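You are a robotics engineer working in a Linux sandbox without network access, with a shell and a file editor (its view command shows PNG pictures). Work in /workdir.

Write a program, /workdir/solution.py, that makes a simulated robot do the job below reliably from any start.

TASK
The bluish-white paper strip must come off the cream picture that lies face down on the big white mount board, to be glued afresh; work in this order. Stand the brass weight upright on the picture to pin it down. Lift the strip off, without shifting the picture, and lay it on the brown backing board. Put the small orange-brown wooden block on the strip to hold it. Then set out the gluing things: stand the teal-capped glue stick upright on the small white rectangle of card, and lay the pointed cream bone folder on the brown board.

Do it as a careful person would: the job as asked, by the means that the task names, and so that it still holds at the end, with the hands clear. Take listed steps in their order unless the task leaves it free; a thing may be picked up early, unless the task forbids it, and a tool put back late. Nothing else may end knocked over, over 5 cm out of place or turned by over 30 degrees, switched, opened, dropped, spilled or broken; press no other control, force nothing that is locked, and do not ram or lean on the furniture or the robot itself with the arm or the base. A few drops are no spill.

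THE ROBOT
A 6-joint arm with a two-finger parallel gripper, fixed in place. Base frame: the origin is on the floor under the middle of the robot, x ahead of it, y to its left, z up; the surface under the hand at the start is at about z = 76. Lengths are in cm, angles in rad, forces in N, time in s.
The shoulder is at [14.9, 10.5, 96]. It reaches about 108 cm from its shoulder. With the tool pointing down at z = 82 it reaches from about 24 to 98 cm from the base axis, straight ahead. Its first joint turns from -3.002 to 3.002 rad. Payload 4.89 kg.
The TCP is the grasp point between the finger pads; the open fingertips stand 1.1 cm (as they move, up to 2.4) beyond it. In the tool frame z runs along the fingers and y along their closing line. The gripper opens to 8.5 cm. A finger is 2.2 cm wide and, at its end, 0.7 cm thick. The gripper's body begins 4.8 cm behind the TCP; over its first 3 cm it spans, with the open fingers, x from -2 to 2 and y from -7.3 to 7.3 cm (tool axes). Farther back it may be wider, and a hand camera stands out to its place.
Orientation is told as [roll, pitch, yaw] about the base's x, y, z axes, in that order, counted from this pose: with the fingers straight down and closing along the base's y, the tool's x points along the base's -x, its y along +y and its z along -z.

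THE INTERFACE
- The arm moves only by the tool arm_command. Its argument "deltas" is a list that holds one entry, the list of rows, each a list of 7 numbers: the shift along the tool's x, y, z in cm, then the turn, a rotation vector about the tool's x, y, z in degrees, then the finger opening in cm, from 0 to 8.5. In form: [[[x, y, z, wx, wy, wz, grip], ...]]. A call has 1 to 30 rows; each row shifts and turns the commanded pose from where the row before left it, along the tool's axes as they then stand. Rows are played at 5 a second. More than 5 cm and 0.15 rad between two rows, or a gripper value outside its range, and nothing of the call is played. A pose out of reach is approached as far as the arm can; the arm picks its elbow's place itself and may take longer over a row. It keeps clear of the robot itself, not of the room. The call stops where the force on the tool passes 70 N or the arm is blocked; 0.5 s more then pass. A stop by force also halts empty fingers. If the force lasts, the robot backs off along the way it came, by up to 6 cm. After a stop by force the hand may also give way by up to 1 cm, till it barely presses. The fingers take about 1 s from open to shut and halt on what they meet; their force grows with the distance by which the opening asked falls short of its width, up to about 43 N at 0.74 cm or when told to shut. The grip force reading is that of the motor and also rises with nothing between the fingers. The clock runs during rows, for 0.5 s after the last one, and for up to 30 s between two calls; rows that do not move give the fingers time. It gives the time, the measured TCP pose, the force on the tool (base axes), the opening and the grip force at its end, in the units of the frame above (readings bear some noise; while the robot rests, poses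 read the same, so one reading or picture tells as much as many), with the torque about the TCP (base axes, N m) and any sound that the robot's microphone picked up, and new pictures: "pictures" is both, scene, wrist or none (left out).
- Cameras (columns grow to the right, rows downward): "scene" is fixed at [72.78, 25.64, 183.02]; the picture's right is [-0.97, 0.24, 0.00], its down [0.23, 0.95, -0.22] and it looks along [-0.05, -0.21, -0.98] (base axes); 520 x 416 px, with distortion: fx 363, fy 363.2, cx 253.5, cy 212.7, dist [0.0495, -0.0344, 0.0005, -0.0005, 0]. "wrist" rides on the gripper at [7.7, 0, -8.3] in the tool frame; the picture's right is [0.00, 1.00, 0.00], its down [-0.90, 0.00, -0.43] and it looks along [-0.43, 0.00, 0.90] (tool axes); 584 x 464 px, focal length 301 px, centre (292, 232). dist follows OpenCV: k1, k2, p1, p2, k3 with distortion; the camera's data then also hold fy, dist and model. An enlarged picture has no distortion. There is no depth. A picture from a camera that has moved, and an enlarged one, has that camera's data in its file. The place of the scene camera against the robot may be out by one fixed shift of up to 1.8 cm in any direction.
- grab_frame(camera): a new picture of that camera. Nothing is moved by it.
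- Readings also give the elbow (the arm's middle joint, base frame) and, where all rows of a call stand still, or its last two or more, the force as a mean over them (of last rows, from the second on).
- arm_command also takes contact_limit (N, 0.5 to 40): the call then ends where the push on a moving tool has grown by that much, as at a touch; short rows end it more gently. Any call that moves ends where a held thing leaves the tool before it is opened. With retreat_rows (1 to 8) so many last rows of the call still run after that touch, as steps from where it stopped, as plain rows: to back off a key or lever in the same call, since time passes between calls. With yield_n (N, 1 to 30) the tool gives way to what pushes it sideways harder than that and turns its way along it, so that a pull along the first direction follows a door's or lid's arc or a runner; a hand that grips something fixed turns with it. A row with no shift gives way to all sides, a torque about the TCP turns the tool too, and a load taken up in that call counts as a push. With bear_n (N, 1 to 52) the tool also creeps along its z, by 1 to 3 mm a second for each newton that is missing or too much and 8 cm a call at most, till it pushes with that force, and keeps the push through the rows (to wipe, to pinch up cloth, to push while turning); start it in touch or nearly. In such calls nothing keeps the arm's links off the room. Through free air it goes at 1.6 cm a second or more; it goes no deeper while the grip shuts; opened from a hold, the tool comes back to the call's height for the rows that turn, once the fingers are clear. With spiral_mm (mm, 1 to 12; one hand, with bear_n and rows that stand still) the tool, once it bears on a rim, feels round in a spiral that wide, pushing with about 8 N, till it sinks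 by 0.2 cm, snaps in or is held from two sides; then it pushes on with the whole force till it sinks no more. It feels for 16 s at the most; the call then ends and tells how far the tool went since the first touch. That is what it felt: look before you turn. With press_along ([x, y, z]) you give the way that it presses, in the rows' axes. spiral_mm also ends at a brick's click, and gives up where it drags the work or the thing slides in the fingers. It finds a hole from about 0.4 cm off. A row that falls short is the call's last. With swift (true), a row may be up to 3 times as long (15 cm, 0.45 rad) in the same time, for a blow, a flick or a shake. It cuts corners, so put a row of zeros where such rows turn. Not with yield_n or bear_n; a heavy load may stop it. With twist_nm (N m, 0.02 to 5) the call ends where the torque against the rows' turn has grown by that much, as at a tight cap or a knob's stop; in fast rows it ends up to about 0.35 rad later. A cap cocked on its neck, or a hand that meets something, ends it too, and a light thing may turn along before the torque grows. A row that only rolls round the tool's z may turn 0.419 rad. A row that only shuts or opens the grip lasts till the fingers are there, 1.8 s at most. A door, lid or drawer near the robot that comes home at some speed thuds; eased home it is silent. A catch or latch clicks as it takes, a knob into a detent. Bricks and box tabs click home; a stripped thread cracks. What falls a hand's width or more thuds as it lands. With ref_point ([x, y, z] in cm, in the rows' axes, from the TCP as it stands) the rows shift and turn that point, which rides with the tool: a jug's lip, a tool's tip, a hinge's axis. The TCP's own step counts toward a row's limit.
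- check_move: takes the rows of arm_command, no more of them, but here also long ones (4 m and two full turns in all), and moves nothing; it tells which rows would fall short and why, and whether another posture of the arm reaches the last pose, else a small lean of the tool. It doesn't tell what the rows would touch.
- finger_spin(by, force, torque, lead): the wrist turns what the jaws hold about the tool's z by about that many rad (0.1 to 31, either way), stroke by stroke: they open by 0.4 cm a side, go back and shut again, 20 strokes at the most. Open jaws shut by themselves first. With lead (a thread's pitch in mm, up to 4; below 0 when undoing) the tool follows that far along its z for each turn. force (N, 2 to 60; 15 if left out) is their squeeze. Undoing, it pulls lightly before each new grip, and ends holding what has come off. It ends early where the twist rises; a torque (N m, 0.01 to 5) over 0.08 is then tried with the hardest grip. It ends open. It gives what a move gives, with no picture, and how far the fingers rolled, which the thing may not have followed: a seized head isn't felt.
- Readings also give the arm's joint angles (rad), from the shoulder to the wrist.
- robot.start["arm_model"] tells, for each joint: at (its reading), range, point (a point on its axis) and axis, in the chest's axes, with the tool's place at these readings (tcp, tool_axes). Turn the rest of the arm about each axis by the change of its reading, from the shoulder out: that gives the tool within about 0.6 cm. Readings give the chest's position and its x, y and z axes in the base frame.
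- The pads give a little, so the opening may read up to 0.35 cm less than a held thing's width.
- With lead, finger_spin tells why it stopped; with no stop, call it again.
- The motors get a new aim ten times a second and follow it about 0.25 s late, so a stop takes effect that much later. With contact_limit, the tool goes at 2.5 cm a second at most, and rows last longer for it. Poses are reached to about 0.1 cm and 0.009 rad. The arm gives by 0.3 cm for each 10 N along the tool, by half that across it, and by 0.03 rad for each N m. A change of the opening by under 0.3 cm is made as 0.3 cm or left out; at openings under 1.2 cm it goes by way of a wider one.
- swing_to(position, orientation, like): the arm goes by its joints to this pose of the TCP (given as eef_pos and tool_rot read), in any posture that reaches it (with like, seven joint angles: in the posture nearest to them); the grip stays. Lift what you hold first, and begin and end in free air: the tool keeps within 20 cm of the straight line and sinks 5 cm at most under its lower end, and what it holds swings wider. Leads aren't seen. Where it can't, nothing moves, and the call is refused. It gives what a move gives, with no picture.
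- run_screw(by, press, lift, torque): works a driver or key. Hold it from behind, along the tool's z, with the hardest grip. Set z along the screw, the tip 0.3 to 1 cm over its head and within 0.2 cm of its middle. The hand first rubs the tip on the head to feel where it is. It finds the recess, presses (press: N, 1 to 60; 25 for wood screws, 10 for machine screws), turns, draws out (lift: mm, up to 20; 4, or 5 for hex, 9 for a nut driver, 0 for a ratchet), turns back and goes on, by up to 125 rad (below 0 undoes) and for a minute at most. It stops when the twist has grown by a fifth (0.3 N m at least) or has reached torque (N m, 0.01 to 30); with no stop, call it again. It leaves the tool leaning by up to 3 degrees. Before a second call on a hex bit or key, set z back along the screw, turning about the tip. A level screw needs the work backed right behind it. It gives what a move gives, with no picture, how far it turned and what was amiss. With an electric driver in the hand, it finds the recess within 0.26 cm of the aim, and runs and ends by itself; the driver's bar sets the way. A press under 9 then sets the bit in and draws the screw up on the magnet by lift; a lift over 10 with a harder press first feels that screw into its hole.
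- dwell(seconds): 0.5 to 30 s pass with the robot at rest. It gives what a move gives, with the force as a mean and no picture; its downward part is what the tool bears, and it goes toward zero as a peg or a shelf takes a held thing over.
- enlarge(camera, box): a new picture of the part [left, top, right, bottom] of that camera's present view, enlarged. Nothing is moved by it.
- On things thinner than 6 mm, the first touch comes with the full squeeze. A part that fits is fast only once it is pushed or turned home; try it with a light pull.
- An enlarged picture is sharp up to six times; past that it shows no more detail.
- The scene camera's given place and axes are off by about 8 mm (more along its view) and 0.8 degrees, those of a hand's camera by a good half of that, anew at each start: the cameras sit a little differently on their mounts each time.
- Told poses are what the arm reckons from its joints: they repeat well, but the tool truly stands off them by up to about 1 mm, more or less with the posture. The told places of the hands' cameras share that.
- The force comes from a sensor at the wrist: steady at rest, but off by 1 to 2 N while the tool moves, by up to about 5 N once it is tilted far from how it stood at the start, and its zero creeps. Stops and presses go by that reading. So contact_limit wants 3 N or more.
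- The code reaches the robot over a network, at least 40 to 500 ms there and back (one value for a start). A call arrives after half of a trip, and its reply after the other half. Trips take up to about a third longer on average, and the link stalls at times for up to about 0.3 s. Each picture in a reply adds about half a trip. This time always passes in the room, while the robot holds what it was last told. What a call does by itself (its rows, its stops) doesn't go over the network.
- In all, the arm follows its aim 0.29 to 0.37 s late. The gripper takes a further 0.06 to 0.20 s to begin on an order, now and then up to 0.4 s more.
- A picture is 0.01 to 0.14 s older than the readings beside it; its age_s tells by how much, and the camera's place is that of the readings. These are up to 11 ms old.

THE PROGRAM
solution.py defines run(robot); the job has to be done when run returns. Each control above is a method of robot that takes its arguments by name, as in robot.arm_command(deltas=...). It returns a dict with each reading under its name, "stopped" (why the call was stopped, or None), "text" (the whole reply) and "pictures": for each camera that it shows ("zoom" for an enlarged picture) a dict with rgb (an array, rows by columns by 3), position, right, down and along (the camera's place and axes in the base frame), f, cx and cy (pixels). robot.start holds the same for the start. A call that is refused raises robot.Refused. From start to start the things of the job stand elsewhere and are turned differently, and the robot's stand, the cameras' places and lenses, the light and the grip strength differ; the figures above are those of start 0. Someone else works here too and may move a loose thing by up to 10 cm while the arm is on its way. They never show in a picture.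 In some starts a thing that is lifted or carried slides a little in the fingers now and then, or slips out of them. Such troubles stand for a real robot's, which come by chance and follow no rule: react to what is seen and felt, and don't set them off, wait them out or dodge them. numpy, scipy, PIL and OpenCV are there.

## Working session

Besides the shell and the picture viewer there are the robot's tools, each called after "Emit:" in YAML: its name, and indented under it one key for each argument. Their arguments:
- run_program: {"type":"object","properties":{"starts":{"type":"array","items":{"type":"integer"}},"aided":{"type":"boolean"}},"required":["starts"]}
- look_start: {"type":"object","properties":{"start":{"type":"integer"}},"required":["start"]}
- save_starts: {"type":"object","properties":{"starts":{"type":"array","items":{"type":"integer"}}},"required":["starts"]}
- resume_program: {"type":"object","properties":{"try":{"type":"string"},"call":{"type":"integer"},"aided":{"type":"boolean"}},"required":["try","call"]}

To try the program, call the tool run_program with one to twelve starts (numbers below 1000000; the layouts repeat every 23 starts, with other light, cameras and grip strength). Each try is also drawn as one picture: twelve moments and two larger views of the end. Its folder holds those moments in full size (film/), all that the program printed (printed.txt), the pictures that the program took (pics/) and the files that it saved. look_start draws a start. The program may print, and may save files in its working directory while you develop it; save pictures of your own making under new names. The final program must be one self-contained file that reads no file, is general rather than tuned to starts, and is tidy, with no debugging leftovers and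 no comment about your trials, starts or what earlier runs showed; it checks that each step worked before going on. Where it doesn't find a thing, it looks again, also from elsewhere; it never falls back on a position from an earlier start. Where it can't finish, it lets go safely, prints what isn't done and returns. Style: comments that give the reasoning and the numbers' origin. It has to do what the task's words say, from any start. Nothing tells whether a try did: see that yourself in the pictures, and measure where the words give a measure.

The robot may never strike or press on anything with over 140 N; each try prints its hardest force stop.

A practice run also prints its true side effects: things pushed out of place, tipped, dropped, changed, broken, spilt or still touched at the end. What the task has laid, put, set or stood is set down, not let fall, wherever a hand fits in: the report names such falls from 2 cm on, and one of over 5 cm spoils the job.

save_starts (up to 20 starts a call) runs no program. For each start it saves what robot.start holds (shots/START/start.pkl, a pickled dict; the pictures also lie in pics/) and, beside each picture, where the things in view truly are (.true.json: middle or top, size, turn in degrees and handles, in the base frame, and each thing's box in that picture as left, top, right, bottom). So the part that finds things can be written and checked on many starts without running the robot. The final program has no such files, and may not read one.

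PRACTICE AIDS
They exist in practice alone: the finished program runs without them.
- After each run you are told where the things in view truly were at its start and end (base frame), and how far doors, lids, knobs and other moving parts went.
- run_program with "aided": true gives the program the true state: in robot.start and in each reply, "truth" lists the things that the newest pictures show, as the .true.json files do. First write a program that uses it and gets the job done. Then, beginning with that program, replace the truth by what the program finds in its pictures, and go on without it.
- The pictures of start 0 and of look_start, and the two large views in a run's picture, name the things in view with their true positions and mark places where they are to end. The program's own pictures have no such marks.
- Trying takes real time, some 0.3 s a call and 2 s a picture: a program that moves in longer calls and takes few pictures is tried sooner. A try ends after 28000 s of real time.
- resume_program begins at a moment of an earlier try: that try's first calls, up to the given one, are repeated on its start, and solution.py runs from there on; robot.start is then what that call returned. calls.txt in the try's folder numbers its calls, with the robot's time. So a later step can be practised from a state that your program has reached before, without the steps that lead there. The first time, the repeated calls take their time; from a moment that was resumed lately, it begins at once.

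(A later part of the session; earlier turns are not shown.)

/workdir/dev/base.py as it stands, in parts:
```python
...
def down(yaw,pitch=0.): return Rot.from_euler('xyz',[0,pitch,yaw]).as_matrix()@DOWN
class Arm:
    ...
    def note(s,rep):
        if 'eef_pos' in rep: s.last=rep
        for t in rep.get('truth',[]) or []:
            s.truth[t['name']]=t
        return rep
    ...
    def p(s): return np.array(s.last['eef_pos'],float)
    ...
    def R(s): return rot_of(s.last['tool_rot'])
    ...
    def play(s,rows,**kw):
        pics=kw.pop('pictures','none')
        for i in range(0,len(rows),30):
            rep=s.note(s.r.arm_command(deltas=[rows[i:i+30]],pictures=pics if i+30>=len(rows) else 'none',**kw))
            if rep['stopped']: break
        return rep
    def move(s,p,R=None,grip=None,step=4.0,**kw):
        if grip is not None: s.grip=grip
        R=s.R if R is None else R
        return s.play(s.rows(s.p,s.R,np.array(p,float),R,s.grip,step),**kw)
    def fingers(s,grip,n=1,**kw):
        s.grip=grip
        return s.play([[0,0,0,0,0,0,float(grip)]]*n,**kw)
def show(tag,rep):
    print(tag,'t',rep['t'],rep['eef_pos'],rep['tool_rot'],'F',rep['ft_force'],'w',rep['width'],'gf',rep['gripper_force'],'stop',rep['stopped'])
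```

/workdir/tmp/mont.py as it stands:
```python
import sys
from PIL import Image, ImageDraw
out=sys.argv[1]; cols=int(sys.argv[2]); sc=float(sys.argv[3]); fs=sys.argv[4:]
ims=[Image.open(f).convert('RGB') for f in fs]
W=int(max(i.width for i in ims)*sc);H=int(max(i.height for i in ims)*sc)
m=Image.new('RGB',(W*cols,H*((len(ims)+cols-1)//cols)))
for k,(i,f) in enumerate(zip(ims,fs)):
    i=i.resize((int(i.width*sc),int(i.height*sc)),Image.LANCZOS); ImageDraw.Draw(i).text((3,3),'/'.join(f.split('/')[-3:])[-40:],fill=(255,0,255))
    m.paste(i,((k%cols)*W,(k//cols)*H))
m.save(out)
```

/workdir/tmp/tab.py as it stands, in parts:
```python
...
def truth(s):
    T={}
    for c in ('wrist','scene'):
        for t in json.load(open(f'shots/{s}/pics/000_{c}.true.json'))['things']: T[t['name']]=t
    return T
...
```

```bash
cd /workdir && cat dev/base.py dev/e6.py; sed -n '100,150p' runs/013_start1/calls.txt | cut -c1-160; python3 -c "
import pickle
d=pickle.load(open('shots/1/start.pkl','rb')); print(d.keys()); print(d['arm_model'])"
```

```text
import numpy as np, cv2
from scipy.spatial.transform import Rotation as Rot
DOWN=np.diag([-1.,1.,-1.])
def rot_of(rpy): return Rot.from_euler('xyz',rpy).as_matrix()@DOWN
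def down(yaw,pitch=0.): return Rot.from_euler('xyz',[0,pitch,yaw]).as_matrix()@DOWN
class Arm:
    def __init__(s,robot):
        s.r=robot; s.last=robot.start; s.grip=min(8.5,robot.start['width']); s.truth={}; s.note(robot.start)
    def note(s,rep):
        if 'eef_pos' in rep: s.last=rep
        for t in rep.get('truth',[]) or []:
            s.truth[t['name']]=t
        return rep
    @property
    def p(s): return np.array(s.last['eef_pos'],float)
    @property
    def R(s): return rot_of(s.last['tool_rot'])
    def rows(s,p0,R0,p1,R1,grip,step=4.0,turn=0.13):
        rv=Rot.from_matrix(R0.T@R1).as_rotvec()
        n=max(1,int(np.ceil(np.linalg.norm(p1-p0)/step)),int(np.ceil(np.linalg.norm(rv)/turn)))
        out=[];R=R0
        for i in range(n):
            out.append([*(R.T@(p1-p0)/n),*np.degrees(rv/n),grip]); R=R@Rot.from_rotvec(rv/n).as_matrix()
        return [[float(v) for v in r] for r in out]
    def play(s,rows,**kw):
        pics=kw.pop('pictures','none')
        for i in range(0,len(rows),30):
            rep=s.note(s.r.arm_command(deltas=[rows[i:i+30]],pictures=pics if i+30>=len(rows) else 'none',**kw))
            if rep['stopped']: break
        return rep
    def move(s,p,R=None,grip=None,step=4.0,**kw):
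        if grip is not None: s.grip=grip
        R=s.R if R is None else R
        return s.play(s.rows(s.p,s.R,np.array(p,float),R,s.grip,step),**kw)
    def fingers(s,grip,n=1,**kw):
        s.grip=grip
        return s.play([[0,0,0,0,0,0,float(grip)]]*n,**kw)
def show(tag,rep):
    print(tag,'t',rep['t'],rep['eef_pos'],rep['tool_rot'],'F',rep['ft_force'],'w',rep['width'],'gf',rep['gripper_force'],'stop',rep['stopped'])
def proj(c,p):
    d=np.array(p)-c['position']; z=d@c['along']; return c['cx']+c['f']*(d@c['right'])/z, c['cy']+c['f']*(d@c['down'])/z
def run(robot):
    import pickle
    a=Arm(robot); c=robot.start['pictures']['scene']
    a.move([60,0,115],down(0))
    a.move([80,20,120],down(0,-np.pi/2))
    out=[]
    def shot():
        u,v=proj(c,a.p-a.R[:,2]*8)
        rep=robot.enlarge(camera='scene',box=[int(u-100),int(v-80),int(u+100),int(v+80)])
        out.append((rep['pictures']['zoom'],a.p,a.R,a.grip))
    shot(); a.fingers(3.5); shot()
    a.move(a.p,a.R@Rot.from_rotvec([0,0,np.pi/2]).as_matrix()); shot()
    a.fingers(0); a.move(a.p,a.R@Rot.from_rotvec([0,0,-np.pi/2]).as_matrix()); shot()
    pickle.dump(out,open('geo.pkl','wb'))
100 229.7 s grab_frame
101 232.3 s arm_command
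102 232.5 s grab_frame
103 236.2 s arm_command
104 236.4 s grab_frame
105 239.0 s arm_command
106 242.4 s arm_command
107 245.1 s arm_command
108 249.2 s arm_command
109 250.2 s arm_command
110 252.7 s arm_command
111 254.1 s arm_command
112 255.4 s arm_command
113 257.3 s arm_command
114 259.7 s arm_command
115 259.8 s grab_frame
116 263.4 s arm_command
117 263.6 s grab_frame
118 266.3 s arm_command
119 269.7 s arm_command
120 272.4 s arm_command
121 276.2 s arm_command
122 277.3 s arm_command
123 280.5 s arm_command
124 282.5 s arm_command
125 284.0 s arm_command
126 285.2 s arm_command
127 287.7 s arm_command
128 287.9 s grab_frame
129 290.3 s arm_command
130 290.4 s grab_frame
131 294.2 s arm_command
132 294.4 s grab_frame
133 297.1 s arm_command
134 300.6 s arm_command
135 303.4 s arm_command
136 307.3 s arm_command
137 308.4 s arm_command
138 311.6 s arm_command
139 313.0 s arm_command
140 314.3 s arm_command
141 320.3 s arm_command
142 320.4 s grab_frame
143 324.3 s arm_command
144 324.4 s grab_frame
145 327.8 s arm_command
146 329.8 s arm_command
147 331.9 s arm_command
148 332.1 s grab_frame
149 333.5 s grab_frame
150 341.4 s arm_command
dict_keys(['stopped', 'text', 't', 'eef_pos', 'tool_rot', 'ft_force', 'ft_torque', 'width', 'gripper_force', 'joint angles', 'elbow', 'chest position', 'chest axes', 'pictures', 'arm_model'])
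{'at': [-0.13561, 0.01012, 0.0, 1.82352, 1.83207, 1.56975, -0.13526], 'range': [[-2.96706, 2.96706], [-1.65806, 1.95477], [0.0, 0.0], [0.03491, 2.86234], [-1.15192, 4.76475], [-2.96706, 2.96706], [-3.05433, 3.05433]], 'point': [[6.0, 0.0, 0.0], [7.87, 13.67, 0.0], [7.87, 13.67, 0.0], [6.52, 0.64, 42.5], [44.03, -4.48, 32.31], [45.75, 8.1, 32.31], [55.64, 6.76, 22.29]], 'axis': [[0.0, 0.0, 1.0], [0.1352, 0.9908, 0.0], [0.0, 0.0, 0.0], [0.1352, 0.9908, 0.0], [-0.1352, -0.9908, 0.0], [-0.9908, 0.1352, 0.0016], [-0.0015, 0.0013, -1.0]], 'slides': [False, False, False, False, False, False, False], 'tcp': [55.62, 6.78, 8.09], 'tool_axes': [[-1.0, 0.0003, 0.0015], [0.0003, 1.0, 0.0013], [-0.0015, 0.0013, -1.0]]}
```

```bash
cd /workdir && cat > dev/e7.py <<'E'
def run(robot):
    a=Arm(robot); print(list(robot.start.keys()))
    yaw=np.radians(22)
    a.move([87.5,19.7,86],down(yaw),4.0)
    rep=a.note(robot.grab_frame(camera='wrist'))
    f=a.truth['bone folder']; print(f)
    c=np.array(f['centre'][:2])-2*np.array([np.cos(yaw),np.sin(yaw)])
    a.move([*c,79.6],step=1)
    show('touch',a.move([*c,77.9],step=0.1,contact_limit=3))
    a.move(a.p+[0,0,0.28])
    for g in (3.4,2.8,2.2,0,0): rep=a.fingers(g)
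    show('grip',rep)
    show('up',a.move(a.p+[0,0,2],step=1))
    show('mv',a.move([86,17.5,a.p[2]],down(np.radians(85)),step=1))
    show('touch',a.move(a.p-[0,0,3],step=0.1,contact_limit=3))
    a.fingers(4,2); a.move(a.p+[0,0,12])
E
cat dev/base.py dev/e7.py > solution.py
```

```text
(no output)
```

Emit:
resume_program:
  try: "013_start1"
  call: 146
  aided: true

```text
start 1: the program ran to its end; ended at 358 s after 15 calls; force stops 0; side effects: bone folder was dropped, not set down; bone folder was let fall 17 cm into its place; picture: runs/014_start1/film.png
truly, at the start (base frame, cm): brass paper weight middle [57.7, -6.6, 78.2], turned 124.0 degrees; watercolour picture middle [87.5, -27.1, 76.1], its own corners [[96.3, -40.9, 76.2], [95.2, -12.6, 76.2], [78.8, -13.2, 76.2], [79.9, -41.5, 76.2]], 100% lying open; picture's paper strip middle [80.7, -27.5, 76.2], its own corners [[84.2, -42.1, 76.3], [81.9, -12.5, 76.3], [77.2, -12.9, 76.2], [79.5, -42.5, 76.2]], 100% lying open; brown backing board middle [93.6, 17.0, 76.1], turned -95.0 degrees; pine offcut middle [58.7, -21.0, 76.7], turned -56.0 degrees; glue stick middle [59.6, -13.9, 80.8], turned 44.0 degrees; mount board offcut middle [55.0, -32.3, 76.1], turned 91.0 degrees; bone folder middle [59.7, -40.9, 76.3], turned -168.0 degrees; left turn button middle [59.7, 3.1, 79.2], turned to 0.0 degrees (shut 0.0, open 90.0); filler sheet middle [58.5, 22.1, 78.5], its own corners [[68.0, 6.6, 78.5], [68.0, 37.6, 78.5], [49.0, 37.6, 78.5], [49.0, 6.6, 78.5]], 100% lying open; white window mat middle [58.5, 22.1, 78.4], turned 90.0 degrees; far turn button middle [46.1, 20.9, 79.2], turned to 0.0 degrees (shut 0.0, open 90.0); pine picture frame middle [58.5, 22.1, 77.5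], turned 90.0 degrees; near turn button middle [70.9, 23.3, 79.2], turned to 0.0 degrees (shut 0.0, open 90.0); green pencil middle [49.5, -11.5, 76.4], turned 74.0 degrees; right turn button middle [57.3, 41.1, 79.2], turned to 0.0 degrees (shut 0.0, open 90.0)
truly, at the end (base frame, cm): brass paper weight middle [87.3, -26.7, 78.2], turned 123.0 degrees; watercolour picture middle [87.5, -27.1, 76.1], its own corners [[96.3, -40.9, 76.2], [95.2, -12.6, 76.2], [78.8, -13.2, 76.2], [79.9, -41.5, 76.2]], 100% lying open; picture's paper strip middle [93.9, 15.0, 76.4], its own corners [[95.0, 1.1, 76.4], [97.5, 28.5, 76.4], [92.8, 28.9, 76.3], [90.4, 1.5, 76.3]], 100% lying open; brown backing board middle [93.6, 17.0, 76.1], turned -95.0 degrees; pine offcut middle [93.4, 8.9, 77.0], turned 84.0 degrees; glue stick middle [54.8, -32.0, 81.0], turned 15.0 degrees; mount board offcut middle [55.0, -32.3, 76.1], turned 91.0 degrees; bone folder middle [86.3, 19.4, 76.6], turned -95.0 degrees; near turn button middle [70.9, 23.3, 79.2], turned to 0.0 degrees (shut 0.0, open 90.0); filler sheet middle [58.5, 22.1, 78.5], its own corners [[68.0, 6.6, 78.5], [68.0, 37.6, 78.5], [49.0, 37.6, 78.5], [49.0, 6.6, 78.5]], 100% lying open; white window mat middle [58.5, 22.1, 78.4], turned 90.0 degrees; pine picture frame middle [58.5, 22.1, 77.5], turned 90.0 degrees; right turn button middle [57.3, 41.1, 79.2], turned to 0.0 degrees (shut 0.0, open 90.0); far turn button middle [46.1, 20.9, 79.2], turned to 0.0 degrees (shut 0.0, open 90.0)
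truly, parts that move: left turn button turns from 0 (shut) to 90 (open) degrees: 0 at the start, 0 to 0 on the way, 0 at the end; far turn button turns from 0 (shut) to 90 (open) degrees: 0 at the start, 0 to 0 on the way, 0 at the end; near turn button turns from 0 (shut) to 90 (open) degrees: 0 at the start, 0 to 0 on the way, 0 at the end; right turn button turns from 0 (shut) to 90 (open) degrees: 0 at the start, 0 to 0 on the way, 0 at the end
['stopped', 'text', 't', 'eef_pos', 'tool_rot', 'ft_force', 'mean force', 'ft_torque', 'width', 'gripper_force', 'joint angles', 'elbow', "joints allow a turn about the tool's z of", 'chest position', 'chest axes', 'truth', 'pictures', 'arm_model']
{'name': 'bone folder', 'centre': [88.5, 20.1, 76.6], 'size': [15.1, 2.2, 0.6], 'yaw': -158.0, 'tilt': 180, 'foot_top_z': [76.3, 76.9]}
touch t 337.4 [86.64, 19.35, 78.48] [0.002, 0.0, 0.384] F [-0.2, 0.0, 0.3] w 4.0 gf 0.0 stop stopped in row 15: the force on the tool changed by as much as was asked; the commanded pose now lies on the row's line, as far along as the tool got
grip t 345.0 [86.63, 19.37, 78.76] [0.004, 0.0, 0.384] F [-0.5, 0.2, 0.1] w 2.2 gf 38.2 stop None
up t 346.2 [86.62, 19.34, 80.71] [0.004, 0.0, 0.384] F [-0.4, -0.5, 0.2] w 2.2 gf 38.5 stop None
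mv t 348.9 [86.03, 17.48, 80.78] [-0.002, 0.003, 1.478] F [0.3, 0.0, 0.0] w 2.2 gf 38.0 stop None
touch t 354.4 [86.04, 17.48, 78.75] [-0.002, 0.0, 1.478] F [0.0, -0.5, 0.6] w 2.2 gf 38.3 stop stopped in row 24: the force on the tool changed by as much as was asked; the commanded pose now lies on the row's line, as far along as the tool got
```

```bash
cd /workdir && cat > dev/e8.py <<'E'
def run(robot):
    a=Arm(robot); a.fingers(4,2)
E
cat dev/base.py dev/e8.py > solution.py
```

```text
(no output)
```

Emit:
resume_program:
  try: "013_start1"
  call: 113

```text
start 1: the program ran to its end; ended at 259 s after 1 calls; force stops 0; side effects: none; picture: runs/015_start1/film.png
truly, at the start (base frame, cm): brass paper weight middle [57.7, -6.6, 78.2], turned 124.0 degrees; watercolour picture middle [87.5, -27.1, 76.1], its own corners [[96.3, -40.9, 76.2], [95.2, -12.6, 76.2], [78.8, -13.2, 76.2], [79.9, -41.5, 76.2]], 100% lying open; picture's paper strip middle [80.7, -27.5, 76.2], its own corners [[84.2, -42.1, 76.3], [81.9, -12.5, 76.3], [77.2, -12.9, 76.2], [79.5, -42.5, 76.2]], 100% lying open; brown backing board middle [93.6, 17.0, 76.1], turned -95.0 degrees; pine offcut middle [58.7, -21.0, 76.7], turned -56.0 degrees; glue stick middle [59.6, -13.9, 80.8], turned 44.0 degrees; mount board offcut middle [55.0, -32.3, 76.1], turned 91.0 degrees; bone folder middle [59.7, -40.9, 76.3], turned -168.0 degrees; left turn button middle [59.7, 3.1, 79.2], turned to 0.0 degrees (shut 0.0, open 90.0); filler sheet middle [58.5, 22.1, 78.5], its own corners [[68.0, 6.6, 78.5], [68.0, 37.6, 78.5], [49.0, 37.6, 78.5], [49.0, 6.6, 78.5]], 100% lying open; white window mat middle [58.5, 22.1, 78.4], turned 90.0 degrees; far turn button middle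 [46.1, 20.9, 79.2], turned to 0.0 degrees (shut 0.0, open 90.0); pine picture frame middle [58.5, 22.1, 77.5], turned 90.0 degrees; near turn button middle [70.9, 23.3, 79.2], turned to 0.0 degrees (shut 0.0, open 90.0); green pencil middle [49.5, -11.5, 76.4], turned 74.0 degrees; right turn button middle [57.3, 41.1, 79.2], turned to 0.0 degrees (shut 0.0, open 90.0)
truly, at the end (base frame, cm): brass paper weight middle [87.3, -26.7, 78.2], turned 123.0 degrees; watercolour picture middle [87.5, -27.1, 76.1], its own corners [[96.3, -40.9, 76.2], [95.2, -12.6, 76.2], [78.8, -13.2, 76.2], [79.9, -41.5, 76.2]], 100% lying open; picture's paper strip middle [93.9, 15.0, 76.4], its own corners [[95.0, 1.1, 76.4], [97.5, 28.5, 76.4], [92.8, 28.9, 76.3], [90.4, 1.5, 76.3]], 100% lying open; brown backing board middle [93.6, 17.0, 76.1], turned -95.0 degrees; pine offcut middle [93.4, 8.9, 77.0], turned 84.0 degrees; glue stick middle [54.8, -32.0, 81.0], turned 15.0 degrees; mount board offcut middle [55.0, -32.3, 76.1], turned 91.0 degrees; bone folder middle [59.7, -41.0, 76.3], turned -169.0 degrees; aluminium ruler middle [67.8, -53.3, 76.4], turned 92.0 degrees; eraser middle [80.7, -52.6, 76.9], turned 33.0 degrees; second length of tape middle [80.8, -60.4, 77.5], its own corners [[81.9, -59.0, 76.1], [80.5, -62.3, 76.1], [80.5, -61.9, 79.0], [81.8, -59.1, 79.0]], 19% lying open; third length of tape middle [83.6, -59.2, 77.5], its own corners [[85.1, -60.1, 76.1], [82.0, -59.0, 76.1], [81.9, -59.1, 79.0], [85.0, -60.0, 79.0]], 18% lying open; opened tape roll middle [82.9, -61.4, 77.5], turned 90.0 degrees; green pencil middle [49.5, -11.5, 76.4], turned 74.0 degrees; white mount board middle [87.4, -26.8, 76.1], turned 92.0 degrees; first length of tape middle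 [82.3, -63.4, 77.6], its own corners [[80.5, -62.3, 76.1], [84.4, -63.4, 76.4], [84.5, -63.4, 79.0], [80.5, -62.0, 79.0]], 18% lying open
truly, parts that move: left turn button turns from 0 (shut) to 90 (open) degrees: 0 at the start, 0 to 0 on the way, 0 at the end; far turn button turns from 0 (shut) to 90 (open) degrees: 0 at the start, 0 to 0 on the way, 0 at the end; near turn button turns from 0 (shut) to 90 (open) degrees: 0 at the start, 0 to 0 on the way, 0 at the end; right turn button turns from 0 (shut) to 90 (open) degrees: 0 at the start, 0 to 0 on the way, 0 at the end
```

```bash
cd /workdir && cat > dev/e9.py <<'E'
def run(robot):
    a=Arm(robot); a.grip=0.0
    def st(tag,rep):
        r=a.note(robot.grab_frame(camera='wrist'))
        f=a.truth.get('bone folder'); 
        print(tag,rep['t'],rep['eef_pos'],'w',rep['width'],rep['gripper_force'],np.round((np.array(f['centre'])-a.p)@a.R,2),f['yaw'],f['tilt'],rep['stopped'])
    for k in range(4): st('still',a.fingers(0,15))
    p=a.p.copy()
    for k in range(6):
        st('down',a.move(a.p+[-0.4,0.1,-2.5],down(0.2+0.2*(k+1),-0.15+0.025*(k+1)),step=0.7,contact_limit=6))
        if a.last['width']<1: break
E
cat dev/base.py dev/e9.py > solution.py
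```

```text
(no output)
```

Emit:
resume_program:
  try: "013_start1"
  call: 144
  aided: true

```text
start 1: the program ran to its end; ended at 353 s after 20 calls; force stops 0; side effects: bone folder is still touched; picture: runs/016_start1/film.png
truly, at the start (base frame, cm): brass paper weight middle [57.7, -6.6, 78.2], turned 124.0 degrees; watercolour picture middle [87.5, -27.1, 76.1], its own corners [[96.3, -40.9, 76.2], [95.2, -12.6, 76.2], [78.8, -13.2, 76.2], [79.9, -41.5, 76.2]], 100% lying open; picture's paper strip middle [80.7, -27.5, 76.2], its own corners [[84.2, -42.1, 76.3], [81.9, -12.5, 76.3], [77.2, -12.9, 76.2], [79.5, -42.5, 76.2]], 100% lying open; brown backing board middle [93.6, 17.0, 76.1], turned -95.0 degrees; pine offcut middle [58.7, -21.0, 76.7], turned -56.0 degrees; glue stick middle [59.6, -13.9, 80.8], turned 44.0 degrees; mount board offcut middle [55.0, -32.3, 76.1], turned 91.0 degrees; bone folder middle [59.7, -40.9, 76.3], turned -168.0 degrees; left turn button middle [59.7, 3.1, 79.2], turned to 0.0 degrees (shut 0.0, open 90.0); filler sheet middle [58.5, 22.1, 78.5], its own corners [[68.0, 6.6, 78.5], [68.0, 37.6, 78.5], [49.0, 37.6, 78.5], [49.0, 6.6, 78.5]], 100% lying open; white window mat middle [58.5, 22.1, 78.4], turned 90.0 degrees; far turn button middle [46.1, 20.9, 79.2], turned to 0.0 degrees (shut 0.0, open 90.0); pine picture frame middle [58.5, 22.1, 77.5], turned 90.0 degrees; near turn button middle [70.9, 23.3, 79.2], turned to 0.0 degrees (shut 0.0, open 90.0); green pencil middle [49.5, -11.5, 76.4], turned 74.0 degrees; right turn button middle [57.3, 41.1, 79.2], turned to 0.0 degrees (shut 0.0, open 90.0)
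truly, at the end (base frame, cm): brass paper weight middle [87.3, -26.7, 78.2], turned 123.0 degrees; watercolour picture middle [87.5, -27.1, 76.1], its own corners [[96.3, -40.9, 76.2], [95.2, -12.6, 76.2], [78.8, -13.2, 76.2], [79.9, -41.5, 76.2]], 100% lying open; picture's paper strip middle [93.9, 15.0, 76.4], its own corners [[95.0, 1.1, 76.4], [97.5, 28.5, 76.4], [92.8, 28.9, 76.3], [90.4, 1.5, 76.3]], 100% lying open; brown backing board middle [93.6, 17.0, 76.1], turned -95.0 degrees; pine offcut middle [93.4, 8.9, 77.0], turned 84.0 degrees; glue stick middle [54.8, -32.0, 81.0], turned 15.0 degrees; mount board offcut middle [55.0, -32.3, 76.1], turned 91.0 degrees; bone folder middle [87.5, 16.8, 83.7], turned -100.0 degrees; near turn button middle [70.9, 23.3, 79.2], turned to 0.0 degrees (shut 0.0, open 90.0); filler sheet middle [58.5, 22.1, 78.5], its own corners [[68.0, 6.6, 78.5], [68.0, 37.6, 78.5], [49.0, 37.6, 78.5], [49.0, 6.6, 78.5]], 100% lying open; white window mat middle [58.5, 22.1, 78.4], turned 90.0 degrees; pine picture frame middle [58.5, 22.1, 77.5], turned 90.0 degrees; right turn button middle [57.3, 41.1, 79.2], turned to 0.0 degrees (shut 0.0, open 90.0); far turn button middle [46.1, 20.9, 79.2], turned to 0.0 degrees (shut 0.0, open 90.0); white mount board middle [87.4, -26.8, 76.1], turned 92.0 degrees
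truly, parts that move: left turn button turns from 0 (shut) to 90 (open) degrees: 0 at the start, 0 to 0 on the way, 0 at the end; far turn button turns from 0 (shut) to 90 (open) degrees: 0 at the start, 0 to 0 on the way, 0 at the end; near turn button turns from 0 (shut) to 90 (open) degrees: 0 at the start, 0 to 0 on the way, 0 at the end; right turn button turns from 0 (shut) to 90 (open) degrees: 0 at the start, 0 to 0 on the way, 0 at the end
still 328.3 [89.87, 16.33, 101.07] w 2.16 39.1 [0.12 0.02 2.38] -169.0 9 None
still 332.4 [89.87, 16.33, 101.07] w 2.16 39.3 [0.03 0.   2.39] -169.0 9 None
still 336.5 [89.87, 16.33, 101.07] w 2.16 40.0 [0.12 0.02 2.38] -169.0 9 None
still 340.6 [89.87, 16.33, 101.08] w 2.16 39.4 [0.03 0.   2.4 ] -169.0 9 None
down 342.6 [89.45, 16.38, 98.52] w 2.16 39.6 [ 0.06 -0.08  2.33] -157.0 7 None
down 344.7 [89.04, 16.49, 96.11] w 2.16 39.4 [ 0.1  -0.08  2.41] -146.0 6 None
down 346.8 [88.72, 16.62, 93.52] w 2.16 39.3 [ 0.12 -0.08  2.32] -134.0 4 None
down 348.8 [88.32, 16.73, 91.04] w 2.16 39.2 [ 0.11 -0.08  2.34] -123.0 3 None
down 350.9 [87.83, 16.83, 88.57] w 2.16 39.5 [ 0.05 -0.08  2.37] -111.0 2 None
down 353.0 [87.48, 16.9, 86.05] w 2.16 39.8 [ 0.1  -0.04  2.35] -100.0 1 None
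```

```bash
cd /workdir && cat > dev/e10.py <<'E'
def run(robot):
    a=Arm(robot); a.grip=0.0
    def st(tag,rep):
        a.note(robot.grab_frame(camera='wrist'))
        f=a.truth.get('brass paper weight'); p=a.truth['watercolour picture']
        print(tag,rep['t'],rep['eef_pos'],rep['tool_rot'],rep['ft_force'],'w',rep['width'],rep['gripper_force'],f['centre'],f['yaw'],f['tilt'],[c[:2] for c in p['own_corners'][::2]],(rep['stopped'] or '')[:20])
    st('start',a.fingers(0,1))
    st('touch',a.move(a.p-[0,0,3],step=0.1,contact_limit=3))
    st('still',a.fingers(0,5))
    st('still',a.fingers(0,10))
    for g in (4.6,4.95,5.3,5.8,6.8): st('open %.1f'%g,a.fingers(g,2))
    st('up',a.move(a.p+[0,0,5]))
E
cat dev/base.py dev/e10.py > solution.py; grep -n "#3[0-6] " runs/013_start7/log.txt | cut -c1-200
```

```text
56:   #30 t74 n11 [87.47, -26.81, 90.62] [0.0, 0.0, -0.27] F [-0.4, -0.1, -3.3] w 4.98 gf 39.1   
60:   #32 t79 n10 [88.1, -26.89, 84.05] [0.0, 0.0, -0.26] F [-0.4, -0.1, -3.0] w 4.98 gf 38.7 {'contact_limit': 6}  
62:   #33 t83 n7 [88.05, -26.84, 80.61] [-0.0, -0.01, -0.26] F [0.3, -0.3, -3.1] w 4.98 gf 38.7 {'contact_limit': 6}  
64:   #34 t88 n30 [88.1, -26.79, 78.64] [0.0, -0.0, -0.26] F [-0.1, -0.4, -1.9] w 4.98 gf 38.9 {'contact_limit': 3} stopped in row 22: the force on the tool changed by as much as was asked; the comman
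67:   #35 t90 n2 [88.1, -26.78, 78.65] [0.0, -0.01, -0.26] F [-0.1, -0.2, 0.3] w 6.8 gf 0.1   
68:   #36 t91 n3 [88.09, -26.78, 83.99] [0.0, -0.01, -0.26] F [0.0, -0.2, -0.5] w 6.8 gf 0.0   
```

Emit:
resume_program:
  try: "013_start7"
  call: 33
  aided: true

```text
start 7: the program ran to its end; ended at 109 s after 20 calls; force stops 0; side effects: none; picture: runs/017_start7/film.png
truly, at the start (base frame, cm): brass paper weight middle [67.3, -3.0, 78.2], turned 55.0 degrees; watercolour picture middle [87.5, -27.1, 76.1], its own corners [[96.3, -40.9, 76.2], [95.2, -12.6, 76.2], [78.8, -13.2, 76.2], [79.9, -41.5, 76.2]], 100% lying open; picture's paper strip middle [80.7, -27.5, 76.2], its own corners [[84.2, -42.1, 76.3], [81.9, -12.5, 76.3], [77.2, -12.9, 76.2], [79.5, -42.5, 76.2]], 100% lying open; brown backing board middle [88.4, 24.3, 76.1], turned 97.0 degrees; pine offcut middle [48.4, -25.0, 76.7], turned 12.0 degrees; glue stick middle [72.3, -17.1, 80.8], turned 130.0 degrees; mount board offcut middle [59.5, -33.9, 76.1], turned -9.0 degrees; bone folder middle [68.2, -38.1, 76.3], turned -89.0 degrees; aluminium ruler middle [67.8, -53.3, 76.4], turned 92.0 degrees; green pencil middle [49.5, -11.5, 76.4], turned 74.0 degrees
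truly, at the end (base frame, cm): brass paper weight middle [88.0, -26.8, 78.2], turned 105.0 degrees; watercolour picture middle [87.5, -27.1, 76.1], its own corners [[96.3, -40.9, 76.2], [95.2, -12.6, 76.2], [78.8, -13.2, 76.2], [79.9, -41.5, 76.2]], 100% lying open; picture's paper strip middle [80.7, -27.5, 76.2], its own corners [[84.1, -42.1, 76.3], [82.0, -12.5, 76.3], [77.4, -12.8, 76.2], [79.4, -42.4, 76.2]], 100% lying open; brown backing board middle [88.4, 24.3, 76.1], turned 97.0 degrees; pine offcut middle [48.4, -25.0, 76.7], turned 12.0 degrees; glue stick middle [72.3, -17.1, 80.8], turned 130.0 degrees; mount board offcut middle [59.5, -33.9, 76.1], turned -9.0 degrees; bone folder middle [68.2, -38.1, 76.3], turned -89.0 degrees; white mount board middle [87.4, -26.8, 76.1], turned 92.0 degrees; eraser middle [80.7, -52.6, 76.9], turned 33.0 degrees; third length of tape middle [83.6, -59.2, 77.5], its own corners [[85.1, -60.1, 76.1], [82.0, -59.0, 76.1], [81.9, -59.1, 79.0], [85.0, -60.0, 79.0]], 18% lying open; aluminium ruler middle [67.8, -53.3, 76.4], turned 92.0 degrees; opened tape roll middle [82.9, -61.4, 77.5], turned 90.0 degrees; left turn button middle [59.7, 3.1, 79.2], turned to 0.0 degrees (shut 0.0, open 90.0); green pencil middle [49.5, -11.5, 76.4], turned 74.0 degrees
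truly, parts that move: left turn button turns from 0 (shut) to 90 (open) degrees: 0 at the start, 0 to 0 on the way, 0 at the end; near turn button turns from 0 (shut) to 90 (open) degrees: 0 at the start, 0 to 0 on the way, 0 at the end; far turn button turns from 0 (shut) to 90 (open) degrees: 0 at the start, 0 to 0 on the way, 0 at the end
start 83.8 [88.05, -26.84, 80.62] [-0.002, -0.007, -0.26] [-0.1, 0.1, -3.0] w 4.98 39.0 [88.0, -26.8, 80.2] 105.0 0 [[96.3, -40.9], [78.8, -13.2]] 
touch 89.6 [88.12, -26.8, 78.64] [0.0, -0.005, -0.26] [-0.3, -0.6, -1.8] w 4.98 38.8 [88.0, -26.8, 78.3] 105.0 0 [[96.3, -40.9], [78.8, -13.2]] stopped in row 23: t
still 92.1 [88.12, -26.8, 78.65] [0.0, -0.007, -0.26] [-0.3, -0.4, -2.2] w 4.98 38.4 [88.0, -26.8, 78.3] 105.0 0 [[96.3, -40.9], [78.8, -13.2]] 
still 95.6 [88.12, -26.8, 78.65] [0.0, -0.007, -0.26] [-0.5, -0.3, -2.2] w 4.98 38.7 [88.0, -26.8, 78.3] 105.0 0 [[96.3, -40.9], [78.8, -13.2]] 
open 4.6 97.5 [88.08, -26.75, 78.65] [-0.005, -0.003, -0.26] [-0.3, -0.1, -2.4] w 4.98 17.2 [88.0, -26.7, 78.3] 105.0 0 [[96.3, -40.9], [78.8, -13.2]] 
open 5.0 100.0 [88.11, -26.77, 78.62] [-0.005, -0.005, -0.26] [0.3, -0.8, 0.4] w 4.98 0.7 [88.0, -26.8, 78.2] 105.0 0 [[96.2, -40.9], [78.8, -13.2]] 
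open 5.3 102.0 [88.11, -26.77, 78.62] [-0.005, -0.005, -0.26] [-0.1, -0.1, 0.1] w 5.36 0.0 [88.0, -26.8, 78.2] 105.0 0 [[96.3, -40.9], [78.8, -13.2]] 
open 5.8 104.1 [88.11, -26.77, 78.62] [-0.005, -0.005, -0.26] [0.1, 0.0, 0.2] w 5.89 0.1 [88.0, -26.8, 78.2] 105.0 0 [[96.3, -40.9], [78.8, -13.2]] 
open 6.8 106.2 [88.11, -26.77, 78.62] [-0.005, -0.005, -0.26] [0.0, -0.3, 0.3] w 6.88 0.0 [88.0, -26.8, 78.2] 105.0 0 [[96.3, -40.9], [78.8, -13.2]] 
up 108.0 [88.1, -26.76, 83.62] [-0.005, -0.005, -0.26] [-0.5, -0.2, -0.1] w 6.88 0.1 [88.0, -26.8, 78.2] 105.0 0 [[96.3, -40.9], [78.8, -13.2]]
```

```bash
cd /workdir && sed -n '/^move_strip/,/^put_block/p' runs/013_start2/log.txt | cut -c1-190; ls runs/013_start2/pics | grep png | tr '\n' ' '
```

```text
move_strip
locate board
   #32 t72 n14 [88.74, 24.04, 100.91] [-0.01, -0.15, 0.28] F [0.0, -0.5, 0.0] w 8.51 gf 0.0   
snap
  view 9 board(92.4,25.1) s0.98 e0.10
locate strip
   #34 t76 n14 [85.75, -22.79, 100.71] [0.01, 0.0, -0.27] F [-0.3, -0.3, 0.3] w 8.51 gf 0.1   
snap
  view 10 block(75.7,-18.0) s0.93 e0.15|folder(76.7,-32.9) s0.85 e0.19|mount(92.5,-21.9) s0.95 e0.18|strip(85.8,-22.7) s0.94 e0.18|weight(92.4,-22.0) s0.99 e0.07
best_grasp   
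  grasp [85.81, -22.74, 78.4] yaw 0.09 lean 0.00 cost 0.00 room 2.6
   #36 t79 n4 [85.8, -22.78, 94.54] [0.0, 0.0, 0.09] F [-0.3, -1.0, 0.2] w 8.51 gf 0.1   
snap
  view 11 block(75.9,-18.0) s0.90 e0.31|folder(76.7,-32.9) s0.85 e0.20|mount(92.5,-21.9) s0.95 e0.17|strip(85.8,-22.8) s0.94 e0.18|weight(92.3,-22.0) s0.94 e0.11
pinch 
   #38 t81 n1 [85.8, -22.78, 94.53] [0.0, 0.0, 0.09] F [-0.4, -0.9, 0.4] w 4.19 gf 0.0   
   #39 t86 n16 [85.79, -22.76, 83.98] [0.0, 0.0, 0.09] F [-0.1, 0.0, 0.5] w 4.19 gf 0.1 {'contact_limit': 6}  
   #40 t89 n10 [85.79, -22.79, 79.15] [-0.0, -0.01, 0.1] F [0.1, -0.4, 0.6] w 4.19 gf 0.1 {'contact_limit': 6}  
   #41 t91 n18 [85.76, -22.8, 78.52] [-0.0, -0.01, 0.1] F [-0.4, -0.5, 1.0] w 4.22 gf 0.4 {'contact_limit': 3} stopped in row 10: the force on the tool changed by as much as was asked; the c
   #42 t93 n4 [85.77, -22.81, 78.51] [-0.0, -0.01, 0.1] F [-1.6, -0.2, 6.0] w 4.22 gf 0.3 {'bear_n': 5}  
      picture moved [[101.7, -35.6, 76.2], [83.5, -8.4, 76.2]]
   #43 t102 n11 [85.86, -22.79, 78.7] [-0.0, -0.0, 0.1] F [-0.4, 0.0, 5.6] w 0.16 gf 9.8 {'bear_n': 5}  
   #44 t103 n1 [85.86, -22.79, 78.7] [-0.0, -0.0, 0.1] F [-0.7, 0.0, 5.4] w 0.16 gf 9.1   
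   #45 t105 n6 [85.79, -22.74, 81.42] [-0.0, -0.0, 0.1] F [0.3, -0.4, 0.2] w 0.16 gf 9.5   
   #46 t107 n8 [85.73, -22.74, 90.97] [-0.0, -0.0, 0.1] F [-0.2, -0.6, -0.3] w 0.16 gf 9.7   
   #47 t108 n3 [85.74, -22.75, 99.95] [-0.0, -0.0, 0.1] F [-0.4, -0.1, 0.3] w 0.16 gf 9.5   
   #48 t113 n20 [88.79, 24.49, 99.96] [-0.0, -0.0, -0.03] F [-0.3, -0.3, -0.1] w 0.16 gf 8.9   
snap
  view 12 
lay 
   #50 t116 n6 [91.34, 25.16, 89.85] [0.0, -0.0, -0.05] F [-0.2, -1.0, 0.0] w 0.16 gf 9.5   
   #51 t120 n13 [91.33, 25.19, 79.59] [0.0, 0.01, -0.04] F [0.1, -0.5, 0.2] w 0.16 gf 9.7   
   #52 t122 n25 [91.34, 25.17, 78.88] [0.0, 0.01, -0.04] F [0.3, -0.5, 1.4] w 0.16 gf 9.5 {'contact_limit': 3} stopped in row 11: the force on the tool changed by as much as was asked; the c
   #53 t124 n5 [91.33, 25.18, 78.87] [0.0, 0.01, -0.04] F [0.1, -0.6, 0.5] w 4.19 gf 0.1   
let_go 
   #54 t126 n2 [91.33, 25.18, 78.88] [0.0, 0.01, -0.04] F [0.1, -0.7, 0.4] w 4.19 gf 0.1   
   #55 t127 n3 [91.32, 25.18, 84.02] [0.0, 0.01, -0.04] F [0.5, -0.3, 0.4] w 4.19 gf 0.0   
   #56 t128 n2 [91.25, 25.27, 90.45] [0.0, 0.01, -0.04] F [0.5, -0.5, 0.0] w 4.19 gf 0.0   
locate strip
   #57 t130 n4 [87.71, 24.0, 101.01] [0.0, -0.15, 0.28] F [-0.6, -0.1, 0.1] w 8.51 gf 0.1   
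snap
  view 13 board(92.3,25.1) s0.82 e0.11|strip(91.4,23.5) s0.87 e1.02
put_block
000_scene.png 000_wrist.png 002_wrist.png 005_wrist.png 008_wrist.png 009_scene.png 012_wrist.png 014_wrist.png 017_wrist.png 028_wrist.png 030_wrist.png 041_wrist.png 043_wrist.png 046_wrist.png 048_wrist.png 064_wrist.png 076_wrist.png 078_wrist.png 081_wrist.png 095_wrist.png 098_wrist.png 108_wrist.png 111_wrist.png 113_wrist.png 115_wrist.png 123_wrist.png 131_wrist.png 134_wrist.png 136_wrist.png 148_wrist.png 151_wrist.png 160_wrist.png 
```

```bash
cd /workdir && cat > dev/e11.py <<'E'
import sys
def run(robot):
    a=Arm(robot); a.grip=0.0; p0=a.p.copy(); R0=a.R.copy(); yaw=a.last['tool_rot'][2]
    def st(tag):
        a.move(p0+[0,0,6],R0); a.fingers(8.5)
        a.move(p0+[-9,0,3],down(yaw,-0.5))
        a.note(robot.grab_frame(camera='wrist'))
        s=a.truth["picture's paper strip"]; print(tag,s)
        a.move(p0+[0,0,6],R0)
    if MODE=='A':
        show('bear',a.fingers(0,3,bear_n=3))
        show('open',a.play([[0]*6+[g] for g in (1.3,1.8,2.3,2.8,3.3,3.8,4.2,4.6,5.0)],bear_n=3)); a.grip=5.0
    else:
        a.play([[0]*6+[g] for g in (1.5,2.2,3.0,4.2,4.2)]); a.grip=4.2
    st('released')
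    a.fingers(0); a.move(p0+[0,0,2.2])
    show('press',a.move(p0-[0,0,0.5],step=0.1,contact_limit=5))
    a.fingers(0,5)
    st('pressed')
E
(cat dev/base.py; echo "MODE='A'"; cat dev/e11.py) > solution.py
```

```text
(no output)
```

Emit:
resume_program:
  try: "013_start2"
  call: 52
  aided: true

```text
start 2: the program ran to its end; ended at 150 s after 16 calls; force stops 0; side effects: strip is still touched; picture: runs/018_start2/film.png
truly, at the start (base frame, cm): brass paper weight middle [81.2, 2.1, 78.2], turned -163.0 degrees; watercolour picture middle [92.5, -22.0, 76.1], its own corners [[101.3, -35.8, 76.2], [100.2, -7.6, 76.2], [83.8, -8.2, 76.2], [84.9, -36.5, 76.2]], 100% lying open; picture's paper strip middle [85.7, -22.5, 76.2], its own corners [[89.2, -37.1, 76.3], [86.9, -7.5, 76.3], [82.2, -7.8, 76.2], [84.5, -37.5, 76.2]], 100% lying open; brown backing board middle [92.3, 25.2, 76.1], turned 88.0 degrees; pine offcut middle [75.6, -18.0, 76.7], turned -170.0 degrees; glue stick middle [60.3, -10.7, 80.8], turned -84.0 degrees; mount board offcut middle [52.9, -32.0, 76.1], turned -29.0 degrees; bone folder middle [76.6, -32.8, 76.3], turned -73.0 degrees; far turn button middle [51.0, 25.9, 79.2], turned to 0.0 degrees (shut 0.0, open 90.0); left turn button middle [64.7, 8.1, 79.2], turned to 0.0 degrees (shut 0.0, open 90.0); filler sheet middle [63.5, 27.1, 78.5], its own corners [[73.0, 11.6, 78.5], [73.0, 42.6, 78.5], [54.0, 42.6, 78.5], [54.0, 11.6, 78.5]], 100% lying open; white window mat middle [63.5, 27.1, 78.4], turned 90.0 degrees; clear acrylic pane middle [63.5, 27.1, 78.2], turned 90.0 degrees; pine picture frame middle [63.5, 27.1, 77.5], turned 90.0 degrees; green pencil middle [54.5, -6.5, 76.4],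 turned 74.0 degrees; near turn button middle [75.9, 28.3, 79.2], turned to 0.0 degrees (shut 0.0, open 90.0)
truly, at the end (base frame, cm): brass paper weight middle [92.4, -21.9, 78.2], turned -165.0 degrees; watercolour picture middle [92.5, -22.0, 76.1], its own corners [[101.6, -35.7, 76.2], [99.9, -7.4, 76.2], [83.5, -8.4, 76.2], [85.2, -36.6, 76.2]], 100% lying open; picture's paper strip middle [92.0, 20.1, 80.8], its own corners [[96.9, 8.6, 76.4], [93.3, 32.6, 78.7], [89.0, 31.9, 77.4], [92.4, 7.5, 76.3]], 89% lying open; brown backing board middle [92.3, 25.2, 76.1], turned 88.0 degrees; pine offcut middle [75.6, -18.0, 76.7], turned -170.0 degrees; glue stick middle [60.3, -10.7, 80.8], turned -84.0 degrees; mount board offcut middle [52.9, -32.0, 76.1], turned -29.0 degrees; bone folder middle [76.6, -32.8, 76.3], turned -73.0 degrees; near turn button middle [75.9, 28.3, 79.2], turned to 0.0 degrees (shut 0.0, open 90.0); filler sheet middle [63.5, 27.1, 78.5], its own corners [[73.0, 11.6, 78.5], [73.0, 42.6, 78.5], [54.0, 42.6, 78.5], [54.0, 11.6, 78.5]], 100% lying open; white window mat middle [63.5, 27.1, 78.4], turned 90.0 degrees; pine picture frame middle [63.5, 27.1, 77.5], turned 90.0 degrees; far turn button middle [51.0, 25.9, 79.2], turned to 0.0 degrees (shut 0.0, open 90.0)
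truly, parts that move: far turn button turns from 0 (shut) to 90 (open) degrees: 0 at the start, 0 to 0 on the way, 0 at the end; left turn button turns from 0 (shut) to 90 (open) degrees: 0 at the start, 0 to 0 on the way, 0 at the end; near turn button turns from 0 (shut) to 90 (open) degrees: 0 at the start, 0 to 0 on the way, 0 at the end; right turn button turns from 0 (shut) to 90 (open) degrees: 0 at the start, 0 to 0 on the way, 0 at the end
bear t 123.6 [91.35, 25.22, 78.87] [0.002, 0.009, -0.04] F [0.2, -0.4, 2.6] w 0.16 gf 9.0 stop None
open t 127.3 [91.29, 25.2, 78.53] [0.0, 0.005, -0.038] F [0.3, -0.2, 2.4] w 5.06 gf 0.5 stop None
released {'name': "picture's paper strip", 'centre': [91.0, 24.3, 76.4], 'corners': [[87.6, 10.4, 76.3], [92.2, 9.9, 76.4], [93.9, 38.5, 76.4], [89.2, 38.6, 76.3]], 'top_z': 77.7, 'own_corners': [[92.2, 9.9, 76.4], [93.9, 38.5, 76.4], [89.2, 38.6, 76.3], [87.6, 10.4, 76.3]], 'lies_open': 1.0}
press t 142.1 [91.35, 25.32, 78.89] [0.0, 0.007, -0.043] F [0.3, -1.0, 3.0] w 0.0 gf 29.2 stop stopped in row 26: the force on the tool changed by as much as was asked; the commanded pose now lies on the row's line, as far along as the tool got
pressed {'name': "picture's paper strip", 'centre': [84.3, 20.1, 79.0], 'corners': [[81.3, 33.2, 76.3], [86.2, 6.8, 76.2], [90.4, 8.0, 77.9], [85.7, 33.3, 77.5]], 'top_z': 82.8, 'own_corners': [[90.4, 8.0, 77.9], [85.7, 33.3, 77.5], [81.3, 33.2, 76.3], [86.2, 6.8, 76.2]], 'lies_open': 0.9}
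```

```bash
cd /workdir && (cat dev/base.py; echo "MODE='B'"; cat dev/e11.py) > solution.py
```

```text
(no output)
```

Emit:
resume_program:
  try: "013_start2"
  call: 52
  aided: true

```text
start 2: the program ran to its end; ended at 147 s after 15 calls; force stops 0; side effects: none; picture: runs/019_start2/film.png
truly, at the start (base frame, cm): brass paper weight middle [81.2, 2.1, 78.2], turned -163.0 degrees; watercolour picture middle [92.5, -22.0, 76.1], its own corners [[101.3, -35.8, 76.2], [100.2, -7.6, 76.2], [83.8, -8.2, 76.2], [84.9, -36.5, 76.2]], 100% lying open; picture's paper strip middle [85.7, -22.5, 76.2], its own corners [[89.2, -37.1, 76.3], [86.9, -7.5, 76.3], [82.2, -7.8, 76.2], [84.5, -37.5, 76.2]], 100% lying open; brown backing board middle [92.3, 25.2, 76.1], turned 88.0 degrees; pine offcut middle [75.6, -18.0, 76.7], turned -170.0 degrees; glue stick middle [60.3, -10.7, 80.8], turned -84.0 degrees; mount board offcut middle [52.9, -32.0, 76.1], turned -29.0 degrees; bone folder middle [76.6, -32.8, 76.3], turned -73.0 degrees; far turn button middle [51.0, 25.9, 79.2], turned to 0.0 degrees (shut 0.0, open 90.0); left turn button middle [64.7, 8.1, 79.2], turned to 0.0 degrees (shut 0.0, open 90.0); filler sheet middle [63.5, 27.1, 78.5], its own corners [[73.0, 11.6, 78.5], [73.0, 42.6, 78.5], [54.0, 42.6, 78.5], [54.0, 11.6, 78.5]], 100% lying open; white window mat middle [63.5, 27.1, 78.4], turned 90.0 degrees; clear acrylic pane middle [63.5, 27.1, 78.2], turned 90.0 degrees; pine picture frame middle [63.5, 27.1, 77.5], turned 90.0 degrees; green pencil middle [54.5, -6.5, 76.4], turned 74.0 degrees; near turn button middle [75.9, 28.3, 79.2], turned to 0.0 degrees (shut 0.0, open 90.0)
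truly, at the end (base frame, cm): brass paper weight middle [92.4, -21.9, 78.2], turned -165.0 degrees; watercolour picture middle [92.5, -22.0, 76.1], its own corners [[101.6, -35.7, 76.2], [99.9, -7.4, 76.2], [83.5, -8.4, 76.2], [85.2, -36.6, 76.2]], 100% lying open; picture's paper strip middle [91.1, 24.2, 76.4], its own corners [[92.6, 9.9, 76.4], [94.2, 38.2, 76.4], [89.6, 38.4, 76.3], [87.9, 10.2, 76.3]], 100% lying open; brown backing board middle [92.3, 25.2, 76.1], turned 88.0 degrees; pine offcut middle [75.6, -18.0, 76.7], turned -170.0 degrees; glue stick middle [60.3, -10.7, 80.8], turned -84.0 degrees; mount board offcut middle [52.9, -32.0, 76.1], turned -29.0 degrees; bone folder middle [76.6, -32.8, 76.3], turned -73.0 degrees; near turn button middle [75.9, 28.3, 79.2], turned to 0.0 degrees (shut 0.0, open 90.0); filler sheet middle [63.5, 27.1, 78.5], its own corners [[73.0, 11.6, 78.5], [73.0, 42.6, 78.5], [54.0, 42.6, 78.5], [54.0, 11.6, 78.5]], 100% lying open; white window mat middle [63.5, 27.1, 78.4], turned 90.0 degrees; pine picture frame middle [63.5, 27.1, 77.5], turned 90.0 degrees; far turn button middle [51.0, 25.9, 79.2], turned to 0.0 degrees (shut 0.0, open 90.0)
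truly, parts that move: far turn button turns from 0 (shut) to 90 (open) degrees: 0 at the start, 0 to 0 on the way, 0 at the end; left turn button turns from 0 (shut) to 90 (open) degrees: 0 at the start, 0 to 0 on the way, 0 at the end; near turn button turns from 0 (shut) to 90 (open) degrees: 0 at the start, 0 to 0 on the way, 0 at the end
released {'name': "picture's paper strip", 'centre': [91.2, 24.5, 76.4], 'corners': [[88.3, 10.9, 76.3], [92.9, 10.7, 76.4], [94.2, 38.2, 76.4], [89.5, 38.4, 76.3]], 'top_z': 78.1, 'own_corners': [[92.9, 10.7, 76.4], [94.2, 38.2, 76.4], [89.5, 38.4, 76.3], [88.3, 10.9, 76.3]], 'lies_open': 1.0}
press t 139.1 [91.36, 25.27, 78.87] [0.003, 0.009, -0.044] F [-0.2, -1.2, 1.4] w 0.0 gf 21.9 stop stopped in row 27: the force on the tool changed by as much as was asked; the commanded pose now lies on the row's line, as far along as the tool got
pressed {'name': "picture's paper strip", 'centre': [91.1, 24.2, 76.4], 'corners': [[87.9, 10.2, 76.3], [92.6, 9.9, 76.4], [94.2, 38.2, 76.4], [89.6, 38.4, 76.3]], 'top_z': 77.7, 'own_corners': [[92.6, 9.9, 76.4], [94.2, 38.2, 76.4], [89.6, 38.4, 76.3], [87.9, 10.2, 76.3]], 'lies_open': 1.0}
```

```bash
cd /workdir && ls runs/018_start2/pics/*wrist.png runs/019_start2/pics/*wrist.png; python3 tmp/mont.py tmp/a.png 2 1.0 $(ls runs/018_start2/pics/*wrist.png | tail -2) $(ls runs/019_start2/pics/*wrist.png | tail -2)
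```

```text
runs/018_start2/pics/077_wrist.png
runs/018_start2/pics/087_wrist.png
runs/019_start2/pics/076_wrist.png
runs/019_start2/pics/086_wrist.png
```

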